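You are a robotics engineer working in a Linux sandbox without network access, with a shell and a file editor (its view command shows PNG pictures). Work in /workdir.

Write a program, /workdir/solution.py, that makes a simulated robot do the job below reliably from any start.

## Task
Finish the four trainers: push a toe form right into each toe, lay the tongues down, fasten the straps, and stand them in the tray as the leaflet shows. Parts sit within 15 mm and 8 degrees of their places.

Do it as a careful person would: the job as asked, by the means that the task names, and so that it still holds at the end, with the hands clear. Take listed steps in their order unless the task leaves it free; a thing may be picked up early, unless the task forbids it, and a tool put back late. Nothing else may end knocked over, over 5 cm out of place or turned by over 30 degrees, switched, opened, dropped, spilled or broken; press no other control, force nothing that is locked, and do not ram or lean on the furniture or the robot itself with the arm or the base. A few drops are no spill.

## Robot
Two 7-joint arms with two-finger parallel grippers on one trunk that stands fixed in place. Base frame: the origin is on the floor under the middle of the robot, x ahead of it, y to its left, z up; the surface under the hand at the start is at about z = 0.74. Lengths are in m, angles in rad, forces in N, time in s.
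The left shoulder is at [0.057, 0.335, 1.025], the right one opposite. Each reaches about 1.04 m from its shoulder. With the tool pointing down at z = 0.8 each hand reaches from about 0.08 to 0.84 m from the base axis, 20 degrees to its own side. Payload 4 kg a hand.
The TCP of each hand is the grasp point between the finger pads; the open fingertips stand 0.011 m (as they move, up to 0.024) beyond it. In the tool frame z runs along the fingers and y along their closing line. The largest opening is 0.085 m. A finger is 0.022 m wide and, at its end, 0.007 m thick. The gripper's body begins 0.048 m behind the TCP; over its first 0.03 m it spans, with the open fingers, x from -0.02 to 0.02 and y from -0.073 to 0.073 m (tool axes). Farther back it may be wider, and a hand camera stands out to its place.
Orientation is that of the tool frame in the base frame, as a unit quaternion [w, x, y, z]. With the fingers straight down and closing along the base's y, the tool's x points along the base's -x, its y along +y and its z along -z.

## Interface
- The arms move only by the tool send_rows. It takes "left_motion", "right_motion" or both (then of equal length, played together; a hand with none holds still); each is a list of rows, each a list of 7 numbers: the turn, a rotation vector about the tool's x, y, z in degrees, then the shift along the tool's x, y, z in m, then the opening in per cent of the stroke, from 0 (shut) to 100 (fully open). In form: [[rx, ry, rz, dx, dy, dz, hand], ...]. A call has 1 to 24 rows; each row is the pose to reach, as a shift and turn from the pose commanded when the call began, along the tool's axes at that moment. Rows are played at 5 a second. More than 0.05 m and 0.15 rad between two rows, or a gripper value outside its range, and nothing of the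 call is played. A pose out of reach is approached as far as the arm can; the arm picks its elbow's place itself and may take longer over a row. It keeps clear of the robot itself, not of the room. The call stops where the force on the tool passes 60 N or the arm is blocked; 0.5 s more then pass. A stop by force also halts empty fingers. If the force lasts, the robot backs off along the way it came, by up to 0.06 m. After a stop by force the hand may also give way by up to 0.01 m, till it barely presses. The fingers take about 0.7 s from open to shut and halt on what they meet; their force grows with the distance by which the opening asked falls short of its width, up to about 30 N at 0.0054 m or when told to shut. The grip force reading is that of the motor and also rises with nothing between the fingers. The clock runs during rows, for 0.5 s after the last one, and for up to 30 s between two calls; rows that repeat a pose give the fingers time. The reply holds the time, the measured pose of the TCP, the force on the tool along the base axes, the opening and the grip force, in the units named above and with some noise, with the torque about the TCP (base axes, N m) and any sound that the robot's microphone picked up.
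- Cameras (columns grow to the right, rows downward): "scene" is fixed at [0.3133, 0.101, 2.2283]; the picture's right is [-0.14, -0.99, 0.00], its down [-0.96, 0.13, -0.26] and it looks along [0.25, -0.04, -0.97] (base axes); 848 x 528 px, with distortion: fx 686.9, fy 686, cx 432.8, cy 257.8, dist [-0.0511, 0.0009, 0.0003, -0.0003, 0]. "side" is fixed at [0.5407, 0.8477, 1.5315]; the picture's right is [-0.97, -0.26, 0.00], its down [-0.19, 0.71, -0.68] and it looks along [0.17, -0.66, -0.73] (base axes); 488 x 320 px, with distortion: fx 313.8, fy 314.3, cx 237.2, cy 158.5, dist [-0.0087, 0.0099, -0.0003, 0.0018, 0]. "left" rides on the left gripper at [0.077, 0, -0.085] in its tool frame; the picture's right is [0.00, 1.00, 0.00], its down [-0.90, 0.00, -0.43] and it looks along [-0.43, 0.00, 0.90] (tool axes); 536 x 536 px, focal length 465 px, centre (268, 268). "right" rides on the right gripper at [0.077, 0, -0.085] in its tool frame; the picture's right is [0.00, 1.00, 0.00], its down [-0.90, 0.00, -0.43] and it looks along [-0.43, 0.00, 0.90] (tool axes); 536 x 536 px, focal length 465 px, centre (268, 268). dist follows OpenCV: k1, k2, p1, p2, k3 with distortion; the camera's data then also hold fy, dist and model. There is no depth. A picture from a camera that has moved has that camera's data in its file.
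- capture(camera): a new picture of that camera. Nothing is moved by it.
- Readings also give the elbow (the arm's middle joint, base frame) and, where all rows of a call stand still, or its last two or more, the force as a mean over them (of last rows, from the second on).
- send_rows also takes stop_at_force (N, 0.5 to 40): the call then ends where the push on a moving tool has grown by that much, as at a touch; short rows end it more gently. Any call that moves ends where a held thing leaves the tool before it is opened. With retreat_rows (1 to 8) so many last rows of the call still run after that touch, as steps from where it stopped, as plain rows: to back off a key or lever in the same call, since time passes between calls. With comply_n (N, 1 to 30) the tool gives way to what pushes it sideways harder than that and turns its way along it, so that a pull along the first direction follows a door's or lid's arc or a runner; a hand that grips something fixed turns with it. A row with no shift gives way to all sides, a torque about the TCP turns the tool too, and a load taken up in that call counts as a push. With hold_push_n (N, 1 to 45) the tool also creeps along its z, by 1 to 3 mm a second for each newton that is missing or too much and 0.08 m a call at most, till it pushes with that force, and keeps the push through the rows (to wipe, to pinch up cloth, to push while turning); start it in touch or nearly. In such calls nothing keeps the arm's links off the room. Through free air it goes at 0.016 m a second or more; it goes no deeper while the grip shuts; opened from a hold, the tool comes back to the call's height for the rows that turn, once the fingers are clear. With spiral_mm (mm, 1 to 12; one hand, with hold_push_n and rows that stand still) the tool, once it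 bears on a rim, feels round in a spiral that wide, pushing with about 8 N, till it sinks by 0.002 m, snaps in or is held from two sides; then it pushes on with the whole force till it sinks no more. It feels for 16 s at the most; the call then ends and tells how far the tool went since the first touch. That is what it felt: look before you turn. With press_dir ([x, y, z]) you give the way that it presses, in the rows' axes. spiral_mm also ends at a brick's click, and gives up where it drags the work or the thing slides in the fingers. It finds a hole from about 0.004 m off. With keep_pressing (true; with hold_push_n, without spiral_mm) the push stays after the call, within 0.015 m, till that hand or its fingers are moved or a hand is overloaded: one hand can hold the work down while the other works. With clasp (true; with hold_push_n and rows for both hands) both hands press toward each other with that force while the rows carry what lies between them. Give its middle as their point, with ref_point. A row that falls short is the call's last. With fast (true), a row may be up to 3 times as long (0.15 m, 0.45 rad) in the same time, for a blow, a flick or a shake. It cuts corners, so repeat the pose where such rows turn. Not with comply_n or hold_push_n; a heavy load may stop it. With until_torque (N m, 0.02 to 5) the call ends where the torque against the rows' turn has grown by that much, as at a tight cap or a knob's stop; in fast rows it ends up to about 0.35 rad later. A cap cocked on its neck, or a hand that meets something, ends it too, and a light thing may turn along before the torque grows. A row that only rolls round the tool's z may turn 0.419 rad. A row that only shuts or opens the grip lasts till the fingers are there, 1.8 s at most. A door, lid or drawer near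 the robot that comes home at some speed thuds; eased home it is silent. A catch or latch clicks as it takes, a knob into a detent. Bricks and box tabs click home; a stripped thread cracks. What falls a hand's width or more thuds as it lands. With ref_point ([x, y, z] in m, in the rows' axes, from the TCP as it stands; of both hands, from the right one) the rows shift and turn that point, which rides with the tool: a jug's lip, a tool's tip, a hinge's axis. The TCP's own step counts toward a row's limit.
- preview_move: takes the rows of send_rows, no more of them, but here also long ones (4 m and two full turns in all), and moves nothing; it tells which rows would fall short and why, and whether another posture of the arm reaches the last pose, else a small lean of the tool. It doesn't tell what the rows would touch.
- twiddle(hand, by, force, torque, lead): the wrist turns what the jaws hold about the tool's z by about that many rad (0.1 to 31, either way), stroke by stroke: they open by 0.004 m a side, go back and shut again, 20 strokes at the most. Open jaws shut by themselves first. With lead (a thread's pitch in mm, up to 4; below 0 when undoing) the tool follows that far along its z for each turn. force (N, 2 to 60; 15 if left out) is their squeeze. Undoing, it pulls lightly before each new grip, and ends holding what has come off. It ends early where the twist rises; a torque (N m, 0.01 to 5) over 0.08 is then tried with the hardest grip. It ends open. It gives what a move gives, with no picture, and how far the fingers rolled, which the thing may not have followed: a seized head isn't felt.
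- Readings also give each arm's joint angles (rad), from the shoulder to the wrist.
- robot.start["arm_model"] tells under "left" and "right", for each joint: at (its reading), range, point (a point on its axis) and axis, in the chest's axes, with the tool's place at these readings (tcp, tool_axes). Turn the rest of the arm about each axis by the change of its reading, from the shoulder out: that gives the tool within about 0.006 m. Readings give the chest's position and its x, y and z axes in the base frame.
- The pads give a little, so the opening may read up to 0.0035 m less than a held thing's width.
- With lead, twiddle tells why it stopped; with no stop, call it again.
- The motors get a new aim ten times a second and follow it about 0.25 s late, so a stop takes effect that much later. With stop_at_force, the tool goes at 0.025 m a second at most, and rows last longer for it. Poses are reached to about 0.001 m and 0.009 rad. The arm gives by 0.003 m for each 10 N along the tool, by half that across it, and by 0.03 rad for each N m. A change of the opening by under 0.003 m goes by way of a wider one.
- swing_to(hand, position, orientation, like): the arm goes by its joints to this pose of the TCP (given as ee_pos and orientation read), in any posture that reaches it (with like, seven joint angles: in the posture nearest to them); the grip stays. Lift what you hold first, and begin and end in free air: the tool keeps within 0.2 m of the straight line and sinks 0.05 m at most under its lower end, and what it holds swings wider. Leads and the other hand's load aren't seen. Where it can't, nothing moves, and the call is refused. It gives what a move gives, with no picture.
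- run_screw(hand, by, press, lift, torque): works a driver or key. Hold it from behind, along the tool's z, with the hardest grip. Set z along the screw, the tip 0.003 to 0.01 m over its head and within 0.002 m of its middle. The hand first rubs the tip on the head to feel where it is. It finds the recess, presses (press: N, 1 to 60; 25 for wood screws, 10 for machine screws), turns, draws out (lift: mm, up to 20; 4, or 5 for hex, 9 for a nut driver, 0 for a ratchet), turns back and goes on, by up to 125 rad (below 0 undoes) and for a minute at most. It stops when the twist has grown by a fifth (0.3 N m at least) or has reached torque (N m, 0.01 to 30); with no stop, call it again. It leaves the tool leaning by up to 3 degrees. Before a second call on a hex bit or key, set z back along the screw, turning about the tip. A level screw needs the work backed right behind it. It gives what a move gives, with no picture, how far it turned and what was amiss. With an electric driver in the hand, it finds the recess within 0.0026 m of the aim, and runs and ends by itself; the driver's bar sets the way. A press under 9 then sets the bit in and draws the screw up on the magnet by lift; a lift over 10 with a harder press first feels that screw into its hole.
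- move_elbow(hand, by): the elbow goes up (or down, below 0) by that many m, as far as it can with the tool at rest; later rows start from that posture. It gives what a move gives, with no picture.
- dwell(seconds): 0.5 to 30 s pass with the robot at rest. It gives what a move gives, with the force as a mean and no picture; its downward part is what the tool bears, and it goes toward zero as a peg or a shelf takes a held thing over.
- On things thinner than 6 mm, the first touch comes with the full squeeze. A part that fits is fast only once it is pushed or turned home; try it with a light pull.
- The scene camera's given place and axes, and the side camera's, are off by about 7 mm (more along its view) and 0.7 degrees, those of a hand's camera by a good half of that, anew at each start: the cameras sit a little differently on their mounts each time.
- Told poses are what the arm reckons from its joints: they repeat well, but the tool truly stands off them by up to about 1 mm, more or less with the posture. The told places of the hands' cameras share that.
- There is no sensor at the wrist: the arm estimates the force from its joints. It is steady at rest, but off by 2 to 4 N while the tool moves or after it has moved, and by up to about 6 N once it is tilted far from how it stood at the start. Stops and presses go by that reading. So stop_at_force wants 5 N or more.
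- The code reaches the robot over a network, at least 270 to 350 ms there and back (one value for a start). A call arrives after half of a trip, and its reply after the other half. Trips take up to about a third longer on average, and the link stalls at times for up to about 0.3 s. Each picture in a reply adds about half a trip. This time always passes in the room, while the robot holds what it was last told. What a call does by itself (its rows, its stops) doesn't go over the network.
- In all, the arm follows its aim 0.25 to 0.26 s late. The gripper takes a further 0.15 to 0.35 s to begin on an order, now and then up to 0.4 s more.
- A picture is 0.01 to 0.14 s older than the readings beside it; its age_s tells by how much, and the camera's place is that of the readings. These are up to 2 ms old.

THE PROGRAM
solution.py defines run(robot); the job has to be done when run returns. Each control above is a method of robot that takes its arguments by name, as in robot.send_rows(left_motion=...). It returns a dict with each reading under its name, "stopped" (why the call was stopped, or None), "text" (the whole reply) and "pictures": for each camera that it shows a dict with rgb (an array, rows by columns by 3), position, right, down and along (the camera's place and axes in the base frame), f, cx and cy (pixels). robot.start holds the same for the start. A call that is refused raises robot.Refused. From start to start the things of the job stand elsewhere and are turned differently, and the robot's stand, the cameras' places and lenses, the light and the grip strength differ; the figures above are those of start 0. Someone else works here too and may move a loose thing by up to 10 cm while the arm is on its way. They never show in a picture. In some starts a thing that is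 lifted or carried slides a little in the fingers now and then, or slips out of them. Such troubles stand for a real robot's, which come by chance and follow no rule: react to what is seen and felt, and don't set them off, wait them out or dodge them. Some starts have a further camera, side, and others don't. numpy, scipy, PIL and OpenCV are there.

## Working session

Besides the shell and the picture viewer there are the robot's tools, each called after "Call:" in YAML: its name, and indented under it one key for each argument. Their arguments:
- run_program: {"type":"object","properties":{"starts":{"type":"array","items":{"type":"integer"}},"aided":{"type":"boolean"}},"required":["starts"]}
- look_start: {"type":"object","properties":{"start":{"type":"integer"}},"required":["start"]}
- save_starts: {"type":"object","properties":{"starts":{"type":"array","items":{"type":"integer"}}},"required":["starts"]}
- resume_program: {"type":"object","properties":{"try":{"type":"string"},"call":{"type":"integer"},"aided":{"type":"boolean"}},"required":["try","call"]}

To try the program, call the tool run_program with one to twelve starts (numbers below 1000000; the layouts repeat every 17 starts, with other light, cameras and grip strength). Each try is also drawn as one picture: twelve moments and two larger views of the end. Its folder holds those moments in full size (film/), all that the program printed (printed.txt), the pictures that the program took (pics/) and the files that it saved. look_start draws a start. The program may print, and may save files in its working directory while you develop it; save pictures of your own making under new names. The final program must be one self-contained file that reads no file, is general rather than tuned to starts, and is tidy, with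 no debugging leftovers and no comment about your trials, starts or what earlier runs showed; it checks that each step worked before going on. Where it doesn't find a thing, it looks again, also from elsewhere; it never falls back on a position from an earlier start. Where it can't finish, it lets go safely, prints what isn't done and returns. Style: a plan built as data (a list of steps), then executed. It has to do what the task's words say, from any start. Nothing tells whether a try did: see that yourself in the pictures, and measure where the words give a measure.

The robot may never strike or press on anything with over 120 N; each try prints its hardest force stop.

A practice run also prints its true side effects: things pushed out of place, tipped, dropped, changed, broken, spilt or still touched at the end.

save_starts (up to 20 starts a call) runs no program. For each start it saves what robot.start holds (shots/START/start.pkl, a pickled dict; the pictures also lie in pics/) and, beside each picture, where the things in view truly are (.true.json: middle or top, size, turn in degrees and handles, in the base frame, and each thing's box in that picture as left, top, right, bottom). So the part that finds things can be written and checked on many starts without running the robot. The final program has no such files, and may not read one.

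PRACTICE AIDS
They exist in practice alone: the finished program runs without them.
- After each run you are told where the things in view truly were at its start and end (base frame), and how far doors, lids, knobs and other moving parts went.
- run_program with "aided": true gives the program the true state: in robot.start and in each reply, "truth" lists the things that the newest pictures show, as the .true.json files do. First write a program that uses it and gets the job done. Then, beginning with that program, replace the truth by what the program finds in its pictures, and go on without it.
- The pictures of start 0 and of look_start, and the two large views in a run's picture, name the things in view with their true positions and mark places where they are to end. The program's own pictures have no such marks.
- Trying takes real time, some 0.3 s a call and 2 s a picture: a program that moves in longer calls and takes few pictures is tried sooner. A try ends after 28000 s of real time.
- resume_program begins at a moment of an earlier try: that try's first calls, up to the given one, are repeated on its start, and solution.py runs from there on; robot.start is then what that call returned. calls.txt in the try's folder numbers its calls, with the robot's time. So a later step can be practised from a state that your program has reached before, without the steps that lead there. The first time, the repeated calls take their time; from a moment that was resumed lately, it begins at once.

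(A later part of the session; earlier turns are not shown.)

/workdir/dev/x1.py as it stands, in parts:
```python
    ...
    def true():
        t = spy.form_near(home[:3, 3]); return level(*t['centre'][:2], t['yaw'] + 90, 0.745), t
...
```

Call:
run_program:
  starts: [102,122,125,128,132,133,135,129]
  aided: true

```text
start 102: the program ran to its end; ended at 429 s after 171 calls; force stops 0; side effects: fin navy l form on the floor; picture: runs/033_start102/film.png
truly, at the start (base frame, m): pair tray middle [0.652, 0.069, 0.752], turned -90.0 degrees; blue left trainer middle [0.635, 0.392, 0.793], turned -86.0 degrees; toe form middle [0.886, 0.482, 0.76], turned -112.0 degrees; blue right trainer middle [0.674, 0.538, 0.793], turned -93.0 degrees; toe form middle [0.879, 0.346, 0.76], turned 72.0 degrees; green left trainer middle [0.643, -0.373, 0.793], turned -89.0 degrees; toe form middle [0.835, -0.153, 0.76], turned -2.0 degrees; green right trainer middle [0.665, -0.233, 0.793], turned -90.0 degrees; toe form middle [0.904, -0.32, 0.76], turned 4.0 degrees; blue left strap end middle [0.643, 0.315, 0.88], turned to 68.8 degrees (shut 0.0, open 70.0); blue left inner collar middle [0.602, 0.362, 0.812], turned to -0.0 degrees (shut 0.0, open 28.0); green right strap end middle [0.668, -0.156, 0.88], turned to 68.8 degrees (shut 0.0, open 70.0); blue left strap middle [0.641, 0.332, 0.824], turned to 86.0 degrees (shut 0.0, open 88.0); blue left outer collar middle [0.599, 0.419, 0.812], turned to -0.0 degrees (shut 0.0, open 28.0); blue left tongue middle [0.659, 0.394, 0.845], turned to 60.0 degrees (shut 0.0, open 75.0); green right inner collar middle [0.63, -0.205, 0.812], turned to -0.0 degrees (shut 0.0, open 28.0)
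truly, at the end (base frame, m): pair tray middle [0.652, 0.069, 0.752], turned -90.0 degrees; blue left trainer middle [0.629, 0.377, 0.793], turned -74.0 degrees; toe form middle [0.564, 0.818, 0.011], turned 50.0 degrees; blue right trainer middle [0.669, 0.525, 0.793], turned -82.0 degrees; toe form middle [0.625, 0.439, 0.755], turned 110.0 degrees; green left trainer middle [0.626, -0.362, 0.793], turned -93.0 degrees; toe form middle [0.551, -0.361, 0.839], turned 92.0 degrees; green right trainer middle [0.664, -0.219, 0.793], turned -103.0 degrees; toe form middle [0.527, -0.306, 0.755], turned -56.0 degrees; blue left outer collar middle [0.588, 0.396, 0.812], turned to -0.0 degrees (shut 0.0, open 28.0); blue left strap end middle [0.653, 0.303, 0.879], turned to 69.3 degrees (shut 0.0, open 70.0); blue left tongue middle [0.652, 0.384, 0.845], turned to 59.9 degrees (shut 0.0, open 75.0); blue left inner collar middle [0.603, 0.341, 0.812], turned to -0.0 degrees (shut 0.0, open 28.0); blue left strap middle [0.648, 0.32, 0.824], turned to 86.6 degrees (shut 0.0, open 88.0); blue right outer collar middle [0.638, 0.492, 0.812], turned to -0.0 degrees (shut 0.0, open 28.0); blue right tongue middle [0.692, 0.528, 0.845], turned to 60.0 degrees (shut 0.0, open 75.0)
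truly, parts that move: blue left strap end turns from 0 (shut) to 70 (open) degrees: 68.8 at the start, 68.8 to 69.3 on the way, 69.3 at the end; blue left inner collar turns from 0 (shut) to 28 (open) degrees: -0 at the start, -0 to -0 on the way, -0 at the end; green right strap end turns from 0 (shut) to 70 (open) degrees: 68.8 at the start, 68.8 to 69.3 on the way, 69.3 at the end; blue left strap turns from 0 (shut) to 88 (open) degrees: 86 at the start, 86 to 86.6 on the way, 86.6 at the end; blue left outer collar turns from 0 (shut) to 28 (open) degrees: -0 at the start, -0 to 3 on the way, -0 at the end; blue left tongue turns from 0 (shut) to 75 (open) degrees: 60 at the start, 59.9 to 60 on the way, 59.9 at the end; green right inner collar turns from 0 (shut) to 28 (open) degrees: -0 at the start, -0 to 10.2 on the way, -0 at the end; green right tongue turns from 0 (shut) to 75 (open) degrees: 60 at the start, 60 to 60 on the way, 60 at the end
.8 dip 8

start 122: the program ran to its end; ended at 330 s after 121 calls; force stops 0; side effects: fin navy l form is still touched; picture: runs/033_start122/film.png
truly, at the start (base frame, m): pair tray middle [0.661, 0.083, 0.752], turned -90.0 degrees; blue left trainer middle [0.648, 0.397, 0.793], turned -86.0 degrees; toe form middle [0.966, 0.453, 0.76], turned 133.0 degrees; blue right trainer middle [0.628, 0.585, 0.793], turned -73.0 degrees; toe form middle [0.891, 0.305, 0.76], turned -169.0 degrees; green left trainer middle [0.642, -0.363, 0.793], turned -97.0 degrees; toe form middle [0.851, -0.193, 0.76], turned -1.0 degrees; green right trainer middle [0.643, -0.199, 0.793], turned -94.0 degrees; toe form middle [0.886, -0.339, 0.76], turned 127.0 degrees; blue left strap end middle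 [0.657, 0.32, 0.88], turned to 68.8 degrees (shut 0.0, open 70.0); blue left inner collar middle [0.616, 0.367, 0.812], turned to -0.0 degrees (shut 0.0, open 28.0); blue left strap middle [0.655, 0.338, 0.824], turned to 86.0 degrees (shut 0.0, open 88.0); blue left outer collar middle [0.612, 0.423, 0.812], turned to -0.0 degrees (shut 0.0, open 28.0); blue left tongue middle [0.672, 0.399, 0.845], turned to 60.0 degrees (shut 0.0, open 75.0); green right strap end middle [0.651, -0.122, 0.88], turned to 68.8 degrees (shut 0.0, open 70.0); blue right outer collar middle [0.603, 0.547, 0.812], turned to -0.0 degrees (shut 0.0, open 28.0)
truly, at the end (base frame, m): pair tray middle [0.661, 0.083, 0.752], turned -90.0 degrees; blue left trainer middle [0.648, 0.397, 0.793], turned -86.0 degrees; toe form middle [0.9, 0.35, 0.934], turned 20.0 degrees; blue right trainer middle [0.622, 0.556, 0.793], turned -58.0 degrees; toe form middle [0.891, 0.305, 0.76], turned -169.0 degrees; green left trainer middle [0.634, -0.373, 0.793], turned -88.0 degrees; toe form middle [0.824, -0.284, 0.76], turned -2.0 degrees; green right trainer middle [0.643, -0.199, 0.793], turned -94.0 degrees; toe form middle [0.62, -0.297, 0.751], turned 95.0 degrees; blue left strap end middle [0.657, 0.32, 0.88], turned to 68.8 degrees (shut 0.0, open 70.0); blue left tongue middle [0.672, 0.399, 0.845], turned to 60.0 degrees (shut 0.0, open 75.0); blue left strap middle [0.655, 0.338, 0.824], turned to 86.0 degrees (shut 0.0, open 88.0); blue left inner collar middle [0.616, 0.367, 0.812], turned to -0.0 degrees (shut 0.0, open 28.0); green left strap end middle [0.64, -0.453, 0.878], turned to 70.3 degrees (shut 0.0, open 70.0); blue left outer collar middle [0.612, 0.423, 0.812], turned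 to -0.0 degrees (shut 0.0, open 28.0); green left outer collar middle [0.599, -0.345, 0.812], turned to -0.0 degrees (shut 0.0, open 28.0)
truly, parts that move: blue left strap end turns from 0 (shut) to 70 (open) degrees: 68.8 at the start, 68.8 to 68.8 on the way, 68.8 at the end; blue left inner collar turns from 0 (shut) to 28 (open) degrees: -0 at the start, -0 to -0 on the way, -0 at the end; blue left strap turns from 0 (shut) to 88 (open) degrees: 86 at the start, 86 to 86 on the way, 86 at the end; blue left outer collar turns from 0 (shut) to 28 (open) degrees: -0 at the start, -0 to -0 on the way, -0 at the end; blue left tongue turns from 0 (shut) to 75 (open) degrees: 60 at the start, 60 to 60 on the way, 60 at the end; green right strap end turns from 0 (shut) to 70 (open) degrees: 68.8 at the start, 68.8 to 68.8 on the way, 68.8 at the end; blue right outer collar turns from 0 (shut) to 28 (open) degrees: -0 at the start, -0 to 4.7 on the way, -0 at the end; green left strap end turns from 0 (shut) to 70 (open) degrees: 68.8 at the start, 68.8 to 70.3 on the way, 70.3 at the end
 its way

start 125: the program ran to its end; ended at 404 s after 158 calls; force stops 0; side effects: none; picture: runs/033_start125/film.png
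truly, at the start (base frame, m): pair tray middle [0.711, 0.089, 0.752], turned -91.0 degrees; blue left trainer middle [0.698, 0.365, 0.793], turned -90.0 degrees; toe form middle [0.905, 0.494, 0.76], turned 179.0 degrees; blue right trainer middle [0.71, 0.528, 0.793], turned -77.0 degrees; toe form middle [0.893, 0.297, 0.76], turned 179.0 degrees; green left trainer middle [0.685, -0.331, 0.793], turned -94.0 degrees; toe form middle [0.902, -0.191, 0.76], turned -101.0 degrees; green right trainer middle [0.679, -0.201, 0.793], turned -95.0 degrees; toe form middle [0.969, -0.318, 0.76], turned -8.0 degrees; green right strap end middle [0.689, -0.124, 0.88], turned to 68.8 degrees (shut 0.0, open 70.0); green right inner collar middle [0.646, -0.17, 0.812], turned to -0.0 degrees (shut 0.0, open 28.0); blue left strap end middle [0.702, 0.288, 0.88], turned to 68.8 degrees (shut 0.0, open 70.0); green right outer collar middle [0.642, -0.227, 0.812], turned to -0.0 degrees (shut 0.0, open 28.0); green right tongue middle [0.702, -0.204, 0.845], turned to 60.0 degrees (shut 0.0, open 75.0); green right strap middle [0.687, -0.142, 0.824], turned to 86.0 degrees (shut 0.0, open 88.0); blue left inner collar middle [0.664, 0.337, 0.812], turned to -0.0 degrees (shut 0.0, open 28.0)
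truly, at the end (base frame, m): pair tray middle [0.711, 0.089, 0.752], turned -91.0 degrees; blue left trainer middle [0.695, 0.352, 0.793], turned -81.0 degrees; toe form middle [0.626, 0.347, 0.838], turned 88.0 degrees; blue right trainer middle [0.71, 0.528, 0.793], turned -77.0 degrees; toe form middle [0.893, 0.297, 0.76], turned 179.0 degrees; green left trainer middle [0.685, -0.331, 0.793], turned -94.0 degrees; toe form middle [0.675, -0.343, 0.822], turned -175.0 degrees; green right trainer middle [0.68, -0.206, 0.793], turned -90.0 degrees; toe form middle [0.654, -0.204, 0.774], turned 89.0 degrees; blue left strap end middle [0.71, 0.275, 0.879], turned to 69.5 degrees (shut 0.0, open 70.0); blue left tongue middle [0.718, 0.356, 0.845], turned to 60.0 degrees (shut 0.0, open 75.0); blue left inner collar middle [0.665, 0.319, 0.812], turned to -0.0 degrees (shut 0.0, open 28.0); blue left outer collar middle [0.656, 0.375, 0.812], turned to -0.0 degrees (shut 0.0, open 28.0); blue left strap middle [0.707, 0.293, 0.824], turned to 86.9 degrees (shut 0.0, open 88.0); blue right outer collar middle [0.683, 0.492, 0.812], turned to -0.0 degrees (shut 0.0, open 28.0); blue right tongue middle [0.733, 0.533, 0.845], turned to 60.0 degrees (shut 0.0, open 75.0)
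truly, parts that move: green right strap end turns from 0 (shut) to 70 (open) degrees: 68.8 at the start, 68.8 to 69.7 on the way, 69.7 at the end; green right inner collar turns from 0 (shut) to 28 (open) degrees: -0 at the start, -0 to 8.9 on the way, -0 at the end; blue left strap end turns from 0 (shut) to 70 (open) degrees: 68.8 at the start, 68.8 to 69.5 on the way, 69.5 at the end; green right outer collar turns from 0 (shut) to 28 (open) degrees: -0 at the start, -0 to 13.8 on the way, -0 at the end; green right tongue turns from 0 (shut) to 75 (open) degrees: 60 at the start, 60 to 60 on the way, 60 at the end; green right strap turns from 0 (shut) to 88 (open) degrees: 86 at the start, 86 to 87.2 on the way, 87.2 at the end; blue left inner collar turns from 0 (shut) to 28 (open) degrees: -0 at the start, -0 to 10.6 on the way, -0 at the end; green left outer collar turns from 0 (shut) to 28 (open) degrees: -0 at the start, -0 to 1.3 on the way, -0 at the end
1 dip 20

start 128: the program ran to its end; ended at 471 s after 175 calls; force stops 0; side effects: fin mint r form on the floor; picture: runs/033_start128/film.png
truly, at the start (base frame, m): pair tray middle [0.641, 0.069, 0.752], turned -90.0 degrees; blue left trainer middle [0.656, 0.365, 0.793], turned -93.0 degrees; toe form middle [0.895, 0.553, 0.76], turned 80.0 degrees; blue right trainer middle [0.644, 0.607, 0.793], turned -24.0 degrees; toe form middle [0.844, 0.324, 0.76], turned 177.0 degrees; green left trainer middle [0.653, -0.353, 0.793], turned -104.0 degrees; toe form middle [0.848, -0.148, 0.76], turned 4.0 degrees; green right trainer middle [0.65, -0.212, 0.793], turned -86.0 degrees; toe form middle [0.84, -0.378, 0.76], turned -3.0 degrees; blue left strap end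 middle [0.655, 0.287, 0.88], turned to 68.8 degrees (shut 0.0, open 70.0); green right strap end middle [0.648, -0.135, 0.88], turned to 68.8 degrees (shut 0.0, open 70.0); blue left inner collar middle [0.62, 0.339, 0.812], turned to -0.0 degrees (shut 0.0, open 28.0); blue left strap middle [0.656, 0.305, 0.824], turned to 86.0 degrees (shut 0.0, open 88.0); blue left tongue middle [0.68, 0.364, 0.845], turned to 60.0 degrees (shut 0.0, open 75.0); green right inner collar middle [0.613, -0.187, 0.812], turned to -0.0 degrees (shut 0.0, open 28.0); blue left outer collar middle [0.623, 0.396, 0.812], turned to -0.0 degrees (shut 0.0, open 28.0)
truly, at the end (base frame, m): pair tray middle [0.641, 0.069, 0.752], turned -90.0 degrees; blue left trainer middle [0.665, 0.375, 0.793], turned -101.0 degrees; toe form middle [0.637, 0.453, 0.8], turned -161.0 degrees; blue right trainer middle [0.638, 0.604, 0.793], turned -28.0 degrees; toe form middle [0.609, 0.388, 0.835], turned 78.0 degrees; green left trainer middle [0.647, -0.363, 0.793], turned -91.0 degrees; toe form middle [0.631, -0.284, 0.751], turned 89.0 degrees; green right trainer middle [0.64, -0.218, 0.793], turned -86.0 degrees; toe form middle [-0.365, -0.182, 0.02], turned 73.0 degrees; blue left strap end middle [0.653, 0.295, 0.878], turned to 70.4 degrees (shut 0.0, open 70.0); blue left inner collar middle [0.626, 0.354, 0.812], turned to -0.0 degrees (shut 0.0, open 28.0); blue left outer collar middle [0.636, 0.41, 0.812], turned to -0.0 degrees (shut 0.0, open 28.0); blue left tongue middle [0.698, 0.369, 0.846], turned to 75.0 degrees (shut 0.0, open 75.0); blue left strap middle [0.656, 0.315, 0.824], turned to 88.0 degrees (shut 0.0, open 88.0); blue right outer collar middle [0.648, 0.559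, 0.812], turned to -0.0 degrees (shut 0.0, open 28.0); blue right inner collar middle [0.597, 0.586, 0.812], turned to -0.0 degrees (shut 0.0, open 28.0)
truly, parts that move: blue left strap end turns from 0 (shut) to 70 (open) degrees: 68.8 at the start, 68.8 to 70.4 on the way, 70.4 at the end; green right strap end turns from 0 (shut) to 70 (open) degrees: 68.8 at the start, 68.8 to 69.5 on the way, 69.5 at the end; blue left inner collar turns from 0 (shut) to 28 (open) degrees: -0 at the start, -0 to 2.6 on the way, -0 at the end; blue left strap turns from 0 (shut) to 88 (open) degrees: 86 at the start, 86 to 88 on the way, 88 at the end; blue left tongue turns from 0 (shut) to 75 (open) degrees: 60 at the start, 60 to 75 on the way, 75 at the end; green right inner collar turns from 0 (shut) to 28 (open) degrees: -0 at the start, -0 to -0 on the way, -0 at the end; blue left outer collar turns from 0 (shut) to 28 (open) degrees: -0 at the start, -0 to 10.5 on the way, -0 at the end; green left strap end turns from 0 (shut) to 70 (open) degrees: 68.8 at the start, 68.8 to 69 on the way, 69 at the end
6 dip 31

start 132: the program ran to its end; ended at 334 s after 120 calls; force stops 0; side effects: none; picture: runs/033_start132/film.png
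truly, at the start (base frame, m): pair tray middle [0.725, 0.08, 0.752], turned -90.0 degrees; blue left trainer middle [0.712, 0.368, 0.793], turned -85.0 degrees; toe form middle [0.913, 0.513, 0.76], turned 111.0 degrees; blue right trainer middle [0.678, 0.518, 0.793], turned -84.0 degrees; toe form middle [0.885, 0.363, 0.76], turned 179.0 degrees; green left trainer middle [0.672, -0.335, 0.793], turned -90.0 degrees; toe form middle [0.978, -0.208, 0.76], turned 92.0 degrees; green right trainer middle [0.698, -0.218, 0.793], turned -92.0 degrees; toe form middle [0.879, -0.364, 0.76], turned 155.0 degrees; green right strap end middle [0.704, -0.141, 0.88], turned to 68.8 degrees (shut 0.0, open 70.0); green right inner collar middle [0.664, -0.188, 0.812], turned to -0.0 degrees (shut 0.0, open 28.0); green right strap middle [0.703, -0.158, 0.824], turned to 86.0 degrees (shut 0.0, open 88.0); green right outer collar middle [0.662, -0.245, 0.812], turned to -0.0 degrees (shut 0.0, open 28.0); green right tongue middle [0.721, -0.219, 0.845], turned to 60.0 degrees (shut 0.0, open 75.0); green left outer collar middle [0.638, -0.306, 0.812], turned to -0.0 degrees (shut 0.0, open 28.0); green left tongue middle [0.696, -0.334, 0.845], turned to 60.0 degrees (shut 0.0, open 75.0)
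truly, at the end (base frame, m): pair tray middle [0.73, 0.063, 0.752], turned -89.0 degrees; blue left trainer middle [0.7, 0.345, 0.793], turned -63.0 degrees; toe form middle [0.61, 0.522, 0.836], turned 123.0 degrees; blue right trainer middle [0.67, 0.533, 0.793], turned -95.0 degrees; toe form middle [0.61, 0.446, 0.76], turned -67.0 degrees; green left trainer middle [0.672, -0.335, 0.793], turned -90.0 degrees; toe form middle [0.917, -0.059, 0.76], turned 56.0 degrees; green right trainer middle [0.698, -0.218, 0.793], turned -92.0 degrees; toe form middle [0.879, -0.364, 0.76], turned 155.0 degrees; blue left strap end middle [0.739, 0.275, 0.878], turned to 70.2 degrees (shut 0.0, open 70.0); blue left tongue middle [0.721, 0.357, 0.845], turned to 59.9 degrees (shut 0.0, open 75.0); blue left outer collar middle [0.656, 0.356, 0.812], turned to -0.0 degrees (shut 0.0, open 28.0); blue left inner collar middle [0.681, 0.305, 0.812], turned to -0.0 degrees (shut 0.0, open 28.0); blue left strap middle [0.729, 0.293, 0.824], turned to 87.8 degrees (shut 0.0, open 88.0); blue right outer collar middle [0.634, 0.507, 0.812], turned to -0.0 degrees (shut 0.0, open 28.0); blue right tongue middle [0.694, 0.531, 0.845], turned to 60.0 degrees (shut 0.0, open 75.0)
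truly, parts that move: green right strap end turns from 0 (shut) to 70 (open) degrees: 68.8 at the start, 68.8 to 68.8 on the way, 68.8 at the end; green right inner collar turns from 0 (shut) to 28 (open) degrees: -0 at the start, -0 to -0 on the way, -0 at the end; green right strap turns from 0 (shut) to 88 (open) degrees: 86 at the start, 86 to 86 on the way, 86 at the end; green right outer collar turns from 0 (shut) to 28 (open) degrees: -0 at the start, -0 to -0 on the way, -0 at the end; green right tongue turns from 0 (shut) to 75 (open) degrees: 60 at the start, 60 to 60 on the way, 60 at the end; green left outer collar turns from 0 (shut) to 28 (open) degrees: -0 at the start, -0 to -0 on the way, -0 at the end; green left tongue turns from 0 (shut) to 75 (open) degrees: 60 at the start, 60 to 60 on the way, 60 at the end; green left strap end turns from 0 (shut) to 70 (open) degrees: 68.8 at the start, 68.8 to 68.8 on the way, 68.8 at the end
0 dip -0

start 133: the program ran to its end; ended at 159 s after 61 calls; force stops 0; side effects: fin navy r form on the floor; picture: runs/033_start133/film.png
truly, at the start (base frame, m): pair tray middle [0.65, 0.07, 0.752], turned -93.0 degrees; blue left trainer middle [0.66, 0.375, 0.793], turned -90.0 degrees; toe form middle [0.937, 0.512, 0.76], turned 48.0 degrees; blue right trainer middle [0.665, 0.537, 0.793], turned -80.0 degrees; toe form middle [0.831, 0.364, 0.76], turned -178.0 degrees; green left trainer middle [0.664, -0.379, 0.793], turned -60.0 degrees; toe form middle [0.846, -0.124, 0.76], turned -3.0 degrees; green right trainer middle [0.651, -0.21, 0.793], turned -92.0 degrees; toe form middle [0.849, -0.333, 0.76], turned -11.0 degrees; blue left strap end middle [0.664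, 0.298, 0.88], turned to 68.8 degrees (shut 0.0, open 70.0); blue left inner collar middle [0.626, 0.347, 0.812], turned to -0.0 degrees (shut 0.0, open 28.0); green right strap end middle [0.657, -0.133, 0.88], turned to 68.8 degrees (shut 0.0, open 70.0); blue left strap middle [0.663, 0.315, 0.824], turned to 86.0 degrees (shut 0.0, open 88.0); blue left tongue middle [0.684, 0.376, 0.845], turned to 60.0 degrees (shut 0.0, open 75.0); blue left outer collar middle [0.625, 0.404, 0.812], turned to -0.0 degrees (shut 0.0, open 28.0); green right inner collar middle [0.617, -0.181, 0.812], turned to -0.0 degrees (shut 0.0, open 28.0)
truly, at the end (base frame, m): pair tray middle [0.65, 0.07, 0.752], turned -93.0 degrees; blue left trainer middle [0.66, 0.375, 0.793], turned -90.0 degrees; toe form middle [0.72, 0.173, 0.765], turned 77.0 degrees; blue right trainer middle [0.665, 0.537, 0.793], turned -80.0 degrees; toe form middle [0.436, -0.127, 0.011], turned 21.0 degrees; green left trainer middle [0.664, -0.379, 0.793], turned -60.0 degrees; toe form middle [0.846, -0.124, 0.76], turned -3.0 degrees; green right trainer middle [0.646, -0.213, 0.793], turned -89.0 degrees; toe form middle [0.849, -0.333, 0.76], turned -11.0 degrees; blue left strap end middle [0.664, 0.298, 0.88], turned to 68.8 degrees (shut 0.0, open 70.0); blue left strap middle [0.663, 0.315, 0.824], turned to 86.0 degrees (shut 0.0, open 88.0); blue left tongue middle [0.684, 0.376, 0.845], turned to 60.0 degrees (shut 0.0, open 75.0); blue left inner collar middle [0.626, 0.347, 0.812], turned to -0.0 degrees (shut 0.0, open 28.0); blue left outer collar middle [0.625, 0.404, 0.812], turned to -0.0 degrees (shut 0.0, open 28.0); green right strap end middle [0.648, -0.135, 0.879], turned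 to 69.4 degrees (shut 0.0, open 70.0); trainer leaflet middle [0.976, 0.019, 0.873], turned -65.0 degrees
truly, parts that move: blue left strap end turns from 0 (shut) to 70 (open) degrees: 68.8 at the start, 68.8 to 68.8 on the way, 68.8 at the end; blue left inner collar turns from 0 (shut) to 28 (open) degrees: -0 at the start, -0 to -0 on the way, -0 at the end; green right strap end turns from 0 (shut) to 70 (open) degrees: 68.8 at the start, 68.8 to 69.4 on the way, 69.4 at the end; blue left strap turns from 0 (shut) to 88 (open) degrees: 86 at the start, 86 to 86 on the way, 86 at the end; blue left tongue turns from 0 (shut) to 75 (open) degrees: 60 at the start, 60 to 60 on the way, 60 at the end; blue left outer collar turns from 0 (shut) to 28 (open) degrees: -0 at the start, -0 to -0 on the way, -0 at the end; green right inner collar turns from 0 (shut) to 28 (open) degrees: -0 at the start, -0 to -0 on the way, -0 at the end; blue right outer collar turns from 0 (shut) to 28 (open) degrees: -0 at the start, -0 to -0 on the way, -0 at the end
 its way

start 135: the program ran to its end; ended at 495 s after 192 calls; force stops 0; side effects: none; picture: runs/033_start135/film.png
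truly, at the start (base frame, m): pair tray middle [0.693, 0.068, 0.752], turned -91.0 degrees; blue left trainer middle [0.684, 0.372, 0.793], turned -87.0 degrees; toe form middle [0.951, 0.55, 0.76], turned -120.0 degrees; blue right trainer middle [0.681, 0.554, 0.793], turned -56.0 degrees; toe form middle [0.883, 0.306, 0.76], turned 171.0 degrees; green left trainer middle [0.686, -0.38, 0.793], turned -78.0 degrees; toe form middle [0.939, -0.192, 0.76], turned -19.0 degrees; green right trainer middle [0.712, -0.242, 0.793], turned -88.0 degrees; toe form middle [0.979, -0.389, 0.76], turned 134.0 degrees; green right strap end middle [0.713, -0.165, 0.88], turned to 68.8 degrees (shut 0.0, open 70.0); green right inner collar middle [0.676, -0.216, 0.812], turned to -0.0 degrees (shut 0.0, open 28.0); green right strap middle [0.713, -0.183, 0.824], turned to 86.0 degrees (shut 0.0, open 88.0); blue left strap end middle [0.691, 0.295, 0.88], turned to 68.8 degrees (shut 0.0, open 70.0); green right outer collar middle [0.679, -0.273, 0.812], turned to -0.0 degrees (shut 0.0, open 28.0); green right tongue middle [0.736, -0.242, 0.845], turned to 60.0 degrees (shut 0.0, open 75.0); blue left inner collar middle [0.651, 0.342, 0.812], turned to -0.0 degrees (shut 0.0, open 28.0)
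truly, at the end (base frame, m): pair tray middle [0.692, 0.068, 0.752], turned -91.0 degrees; blue left trainer middle [0.678, 0.344, 0.793], turned -86.0 degrees; toe form middle [0.67, 0.553, 0.821], turned -33.0 degrees; blue right trainer middle [0.682, 0.554, 0.793], turned -56.0 degrees; toe form middle [0.649, 0.348, 0.806], turned -17.0 degrees; green left trainer middle [0.686, -0.38, 0.793], turned -78.0 degrees; toe form middle [0.657, -0.383, 0.806], turned 25.0 degrees; green right trainer middle [0.701, -0.221, 0.793], turned -93.0 degrees; toe form middle [0.632, -0.231, 0.838], turned 113.0 degrees; blue left strap end middle [0.687, 0.266, 0.879], turned to 69.5 degrees (shut 0.0, open 70.0); blue left outer collar middle [0.641, 0.371, 0.812], turned to -0.0 degrees (shut 0.0, open 28.0); blue left inner collar middle [0.646, 0.314, 0.812], turned to -0.0 degrees (shut 0.0, open 28.0); blue left tongue middle [0.703, 0.347, 0.845], turned to 61.9 degrees (shut 0.0, open 75.0); blue left strap middle [0.685, 0.285, 0.824], turned to 86.9 degrees (shut 0.0, open 88.0); blue right outer collar middle [0.67, 0.509, 0.813], turned to 6.1 degrees (shut 0.0, open 28.0); blue right inner collar middle [0.636, 0.558, 0.813], turned to 5.7 degrees (shut 0.0, open 28.0)
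truly, parts that move: green right strap end turns from 0 (shut) to 70 (open) degrees: 68.8 at the start, 68.8 to 69.7 on the way, 69.7 at the end; green right inner collar turns from 0 (shut) to 28 (open) degrees: -0 at the start, -0 to 6.8 on the way, -0 at the end; green right strap turns from 0 (shut) to 88 (open) degrees: 86 at the start, 86 to 87.1 on the way, 87.1 at the end; blue left strap end turns from 0 (shut) to 70 (open) degrees: 68.8 at the start, 68.8 to 69.5 on the way, 69.5 at the end; green right outer collar turns from 0 (shut) to 28 (open) degrees: -0 at the start, -0 to 12.4 on the way, -0 at the end; green right tongue turns from 0 (shut) to 75 (open) degrees: 60 at the start, 59.9 to 60 on the way, 59.9 at the end; blue left inner collar turns from 0 (shut) to 28 (open) degrees: -0 at the start, -0 to 4.8 on the way, -0 at the end; blue left outer collar turns from 0 (shut) to 28 (open) degrees: -0 at the start, -0 to 9.3 on the way, -0 at the end
0 dip 46

start 129: the program ran to its end; ended at 444 s after 166 calls; force stops 0; side effects: none; picture: runs/033_start129/film.png
truly, at the start (base frame, m): pair tray middle [0.713, 0.081, 0.752], turned -89.0 degrees; blue left trainer middle [0.696, 0.371, 0.793], turned -92.0 degrees; toe form middle [0.93, 0.508, 0.76], turned 112.0 degrees; blue right trainer middle [0.694, 0.565, 0.793], turned -4.0 degrees; toe form middle [0.895, 0.356, 0.76], turned -178.0 degrees; green left trainer middle [0.697, -0.374, 0.793], turned -80.0 degrees; toe form middle [0.893, -0.19, 0.76], turned 3.0 degrees; green right trainer middle [0.701, -0.232, 0.793], turned -93.0 degrees; toe form middle [0.952, -0.3, 0.76], turned 88.0 degrees; green right strap end middle [0.708, -0.155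, 0.88], turned to 68.8 degrees (shut 0.0, open 70.0); green right inner collar middle [0.667, -0.203, 0.812], turned to -0.0 degrees (shut 0.0, open 28.0); green right strap middle [0.706, -0.173, 0.824], turned to 86.0 degrees (shut 0.0, open 88.0); blue left strap end middle [0.696, 0.294, 0.88], turned to 68.8 degrees (shut 0.0, open 70.0); green right outer collar middle [0.665, -0.26, 0.812], turned to -0.0 degrees (shut 0.0, open 28.0); green right tongue middle [0.725, -0.234, 0.845], turned to 60.0 degrees (shut 0.0, open 75.0); blue left inner collar middle [0.66, 0.345, 0.812], turned to -0.0 degrees (shut 0.0, open 28.0)
truly, at the end (base frame, m): pair tray middle [0.713, 0.081, 0.752], turned -89.0 degrees; blue left trainer middle [0.69, 0.361, 0.793], turned -75.0 degrees; toe form middle [0.657, 0.492, 0.754], turned -172.0 degrees; blue right trainer middle [0.708, 0.556, 0.793], turned 8.0 degrees; toe form middle [0.624, 0.356, 0.838], turned 82.0 degrees; green left trainer middle [0.697, -0.374, 0.793], turned -80.0 degrees; toe form middle [0.593, -0.28, 0.751], turned 104.0 degrees; green right trainer middle [0.685, -0.216, 0.793], turned -103.0 degrees; toe form middle [0.932, -0.122, 0.76], turned 24.0 degrees; blue left strap end middle [0.713, 0.284, 0.878], turned to 70.2 degrees (shut 0.0, open 70.0); blue left inner collar middle [0.664, 0.325, 0.812], turned to -0.0 degrees (shut 0.0, open 28.0); blue left outer collar middle [0.649, 0.381, 0.812], turned to -0.0 degrees (shut 0.0, open 28.0); blue left tongue middle [0.713, 0.368, 0.845], turned to 59.9 degrees (shut 0.0, open 75.0); blue left strap middle [0.708, 0.304, 0.824], turned to 87.8 degrees (shut 0.0, open 88.0); blue right strap end middle [0.628, 0.548, 0.878], turned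 to 70.4 degrees (shut 0.0, open 70.0); blue right inner collar middle [0.685, 0.517, 0.812], turned to -0.0 degrees (shut 0.0, open 28.0)
truly, parts that move: green right strap end turns from 0 (shut) to 70 (open) degrees: 68.8 at the start, 68.8 to 69.5 on the way, 69.5 at the end; green right inner collar turns from 0 (shut) to 28 (open) degrees: -0 at the start, -0 to 13.1 on the way, -0 at the end; green right strap turns from 0 (shut) to 88 (open) degrees: 86 at the start, 86 to 86.9 on the way, 86.9 at the end; blue left strap end turns from 0 (shut) to 70 (open) degrees: 68.8 at the start, 68.8 to 70.2 on the way, 70.2 at the end; green right outer collar turns from 0 (shut) to 28 (open) degrees: -0 at the start, -0 to 10.3 on the way, -0 at the end; green right tongue turns from 0 (shut) to 75 (open) degrees: 60 at the start, 59.9 to 60 on the way, 59.9 at the end; blue left inner collar turns from 0 (shut) to 28 (open) degrees: -0 at the start, -0 to 12.4 on the way, -0 at the end; green left outer collar turns from 0 (shut) to 28 (open) degrees: -0 at the start, -0 to -0 on the way, -0 at the end
9 dip 23
```

```bash
cd /workdir; cat > dev/x5s.py <<'E'
import sys,re,glob
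for d in sorted(glob.glob(f'/workdir/runs/{sys.argv[1]}_start*')):
    o='\n## '+d.split('start')[1]
    for l in open(d+'/printed.txt'):
        l=l.strip()
        if l.startswith('=='): o+='\n'+''.join(w[0] for w in l.split()[1:3])+':'
        elif l.startswith(('PINCH','DO')): o+='\n    '+l.split(' ',1)[1]
        elif 'SETBACK' in l: o+=' ['+l[8:40]+']'
        elif 'STOP' in l: o+=' !'
        else:
            m=re.match(r'#\d+ (\w+) +shoe d\[(.*?)\] y(\S+) t(\d+) \| form \[(.*?)\] t(\d+) y(\S+).* g(\S+) dip (\S+)',l)
            if m:
                w,sd,sy,st,f,t,y,g,dp=m.groups(); f=','.join(x.rstrip('.') for x in f.split())
                if w!='down': o+=f' {w[:3]}({f} t{t} y{y}'+(f' g{g[:-2]}' if w!='dropped' else '')+(f' ST{st}' if int(st)>2 else '')+')'
    print(o,end='')
E
python3 dev/x5s.py 033
```

```text
## 102
gl: dro(-21,-5,64 t102 y-111)
    -55 89 0 0.012 pin(-20,-6,67 t93 y-104 g36) ! lif(-29,-6,61 t121 y-150 g12) dro(-29,-6,61 t121 y-150)
    -55 89 0 0.012 pin(-29,-6,59 t127 y-158 g43) lif(-57,-6,165 t122 y-160 g41) dro(-59,-6,96 t144 y-168)
    -51 91 20 0.012 pin(-58,-5,95 t142 y-170 g56) lif(-93,-6,205 t142 y-170 g56)
br: dro(-31,2,67 t104 y103)
    -51 91 20 0.012 pin(-30,4,66 t111 y129 g15) lif(-61,17,175 t110 y125 g15) dro(183,-206,20 t0 y154)
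gr: dro(-19,-6,63 t103 y-113)
    -46 95 40 0.012 pin(-18,-7,63 t118 y-136 g12) ! lif(-28,-9,81 t119 y-141 g11) dro(-28,-9,81 t119 y-141)
    -46 95 40 0.012 pin(-27,-8,79 t116 y-141 g48) lif(-61,-11,190 t116 y-140 g48) dro(-114,-116,15 t149 y47)
bl: dro(-34,-1,126 t54 y2)
    -51 91 20 0.012 pin(-23,10,73 t66 y58 g46) lif(-54,15,171 t113 y127 g14) dro(13,61,15 t156 y-176)
## 122
br: dro(-23,7,65 t102 y115)
    -51 91 20 0.012 pin(-17,8,65 t105 y120 g20) lif(-50,12,170 t112 y132 g14) dro(-31,3,68 t106 y108)
    -46 95 40 0.012 pin(-28,-0,69 t100 y102 g20) lif(-61,8,179 t101 y100 g20) dro(-69,-16,196 t101 y101)
gl: dro(-25,3,65 t102 y103)
    -55 89 0 0.012 pin(-23,6,61 t126 y152 g13) lif(-23,6,60 t125 y155 g12) dro(-23,6,60 t125 y155)
    -46 95 40 0.012 pin(-24,4,57 t132 y165 g37) lif(-55,8,163 t129 y164 g36) dro(-58,6,95 t146 y170)
    -55 89 0 0.012 pin(-58,5,94 t144 y172 g57) lif(-92,4,204 t144 y172 g57)
gr: ! [the right hand was stopped on it]
bl: ! [the left hand was stopped on its]
## 125
gl: dro(-33,-1,125 t57 y-1)
    -55 89 0 0.012 pin(-11,-13,82 t84 y-84 g12) lif(-11,-13,82 t84 y-84 g12) dro(-11,-13,82 t84 y-84)
    -51 91 20 0.012 pin(-11,-13,82 t84 y-84 g11) lif(-11,-13,82 t84 y-84 g11) dro(-11,-13,82 t84 y-84)
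    -46 95 40 0.012 pin(-9,-13,82 t84 y-81 g11) lif(-9,-13,82 t84 y-81 g11)
br: [found no way to reach into the b]
gr: dro(-18,6,63 t103 y117)
    -55 89 0 0.012 pin(-20,4,56 t127 y154 g11) ! lif(-20,3,56 t128 y155 g11) dro(-20,3,56 t128 y155)
    -51 91 20 0.012 pin(-26,2,34 t166 y179 g11) lif(-26,2,34 t166 y179 g11) dro(-26,2,34 t166 y179)
    -51 91 20 0.012 pin(-26,2,34 t166 y179 g12) lif(-26,2,34 t166 y179 g12)
bl: dro(-24,4,65 t102 y106)
    -46 95 40 0.012 pin(-23,6,64 t116 y138 g12) lif(-54,12,174 t117 y140 g12) dro(-55,8,95 t149 y162)
    -55 89 0 0.026 pin(-53,2,93 t147 y170 g59) lif(-89,2,203 t147 y170 g59) dro(-69,6,98 t143 y169)
## 128
br: dro(-40,-0,127 t54 y-2)
    -51 91 20 0.012 pin(-23,-4,72 t86 y-90 g21) lif(-58,-7,177 t86 y-89 g21) dro(-146,-68,58 t53 y-161)
gl: ! dro(-37,5,71 t103 y104)
    -51 91 20 0.012 pin(-37,9,71 t106 y119 g16) lif(-67,18,181 t106 y117 g16) dro(-16,81,11 t169 y178)
gr: dro(-31,0,126 t59 y3)
    -51 91 20 0.012 pin(-19,3,72 t85 y92 g22) lif(-14,-65,11 t169 y175 g20) dro(-14,-65,11 t169 y175)
bl: dro(-22,-2,65 t99 y-103)
    -46 95 40 0.012 pin(-20,-4,63 t117 y-138 g12) ! lif(-40,-6,90 t150 y-165 g11) dro(-40,-6,90 t150 y-165)
    -51 91 20 0.012 ! pin(-26,4,102 t126 y169 g12) lif(-40,1,90 t147 y-179 g11) dro(-40,1,90 t147 y-179)
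    -55 89 0 0.026 pin(-34,3,84 t154 y177 g53) lif(-42,71,60 t63 y-60 g53)
## 129
gl: ! [the right hand was stopped on it]
br: dro(-31,9,75 t68 y76)
    -55 89 0 0.012 pin(-30,5,68 t117 y133 g16) lif(-60,17,178 t117 y131 g16) dro(-56,59,14 t158 y-180)
gr: dro(-32,-11,75 t66 y-67)
    -55 89 0 0.012 pin(-35,-7,72 t114 y-130 g17) lif(-65,-18,181 t114 y-129 g17) dro(-75,-83,11 t169 y-153)
bl: dro(-27,3,66 t101 y102)
    -55 89 0 0.012 pin(-25,6,66 t128 y149 g12) lif(-24,5,67 t130 y152 g11) dro(-24,5,67 t130 y152)
    -51 91 20 0.012 pin(-24,4,66 t130 y154 g46) lif(-54,12,172 t132 y153 g41) dro(-54,9,94 t148 y162)
    -46 95 40 0.012 pin(-47,4,93 t148 y169 g57) lif(-83,4,203 t148 y169 g57)
## 132
gl: ! [the right hand was stopped on it]
br: dro(-34,-2,68 t100 y-96)
    -55 89 0 0.012 pin(-30,-7,71 t123 y-137 g15) lif(-59,-16,181 t123 y-135 g15) dro(-59,-16,96 t156 y-142)
gr: ! [the right hand was stopped on it]
bl: dro(-31,4,67 t101 y101)
    -55 89 0 0.012 pin(-28,7,71 t122 y137 g16) lif(-57,15,180 t123 y136 g16) dro(-52,12,95 t157 y152)
    -55 89 0 0.012 pin(-51,23,101 t139 y140 g19) lif(-78,31,198 t129 y144 g13) dro(-34,131,20 t0 y-4)
## 133
gl: [found no way to reach into the g]
br: ! [the left hand was stopped on its]
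gr: dro(-28,5,66 t103 y112)
    -51 91 20 0.012 pin(-22,4,72 t85 y90 g23) lif(-57,5,176 t86 y89 g21) dro(-61,-20,194 t86 y90)
bl: ! [the left hand was stopped on its]
## 135
gl: dro(-29,3,66 t102 y103)
    -46 95 40 0.012
br: ! dro(-39,-0,127 t59 y0)
    -55 89 0 0.012 pin(-11,6,81 t102 y23 g11) lif(-11,6,81 t102 y23 g11) dro(-11,6,81 t102 y23)
    -55 89 0 0.012 pin(-11,6,81 t102 y23 g11) lif(-11,6,81 t102 y23 g11) dro(-11,6,81 t102 y23)
    -46 95 40 0.012 pin(-11,6,81 t102 y23 g12) lif(-11,6,81 t102 y23 g12)
gr: dro(-28,-7,67 t102 y-109)
    -55 89 0 0.012 pin(-26,-6,67 t125 y-145 g14) lif(-56,-11,176 t126 y-144 g13) dro(-58,-10,95 t150 y-159)
    -55 89 0 0.026 pin(-53,-6,92 t145 y-168 g58) lif(-87,-7,202 t145 y-168 g58) dro(-68,-14,98 t148 y-154)
bl: dro(-35,1,126 t60 y1)
    -55 89 0 0.026 pin(-20,9,68 t93 y106 g42) lif(-55,10,179 t93 y106 g42) dro(-37,7,75 t104 y90)
    -51 91 20 0.012 pin(-28,9,82 t98 y45 g12) lif(-30,6,66 t110 y64 g11) dro(-30,6,66 t110 y64)
    -55 89 0 0.012 pin(-29,5,66 t107 y69 g12) lif(-29,6,66 t108 y69 g12)
```

```bash
cd /workdir && for s in 122 129 132 133; do echo $s; grep -B1 SETBACK runs/033_start$s/printed.txt | grep STOP; done; grep -c "left the tool" runs/032_start*/printed.txt; grep -h -o '"name": "trainer leaflet"[^}]*' shots/14/pics/*.true.json | head -1;  python3 - <<'E'
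import json,glob
for s in range(17):
    for f in glob.glob(f'/workdir/shots/{s}/pics/*scene.true.json'):
        j=json.load(open(f)); j=j['things'] if isinstance(j,dict) else j
        print(s,[(t['centre'],t['yaw']) for t in j if 'leaflet' in t['name']],end=' ')
E
```

```text
122
   #113 STOP stopped in row 11 (right hand): the force on the tool changed by as mu
   #120 STOP stopped in row 4 (left hand): the force on the tool changed by as much
129
   #8 STOP stopped in row 12 (right hand): the held thing left the tool; the comm
132
   #8 STOP stopped in row 12 (right hand): the held thing left the tool; the comm
   #58 STOP stopped in row 7 (right hand): the held thing left the tool; the comma
133
   #8 STOP stopped in row 14 (left hand): the held thing left the tool; the comma
   #58 STOP stopped in row 19 (left hand): the held thing left the tool; the comma
runs/032_start102/printed.txt:0
runs/032_start122/printed.txt:1
runs/032_start125/printed.txt:1
runs/032_start128/printed.txt:0
runs/032_start129/printed.txt:1
runs/032_start132/printed.txt:1
runs/032_start133/printed.txt:2
runs/032_start135/printed.txt:0
0 [] 1 [] 2 [] 3 [] 4 [] 5 [] 6 [] 7 [] 8 [] 9 [] 10 [] 11 [] 12 [] 13 [] 14 [] 15 [] 16 [] 
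```

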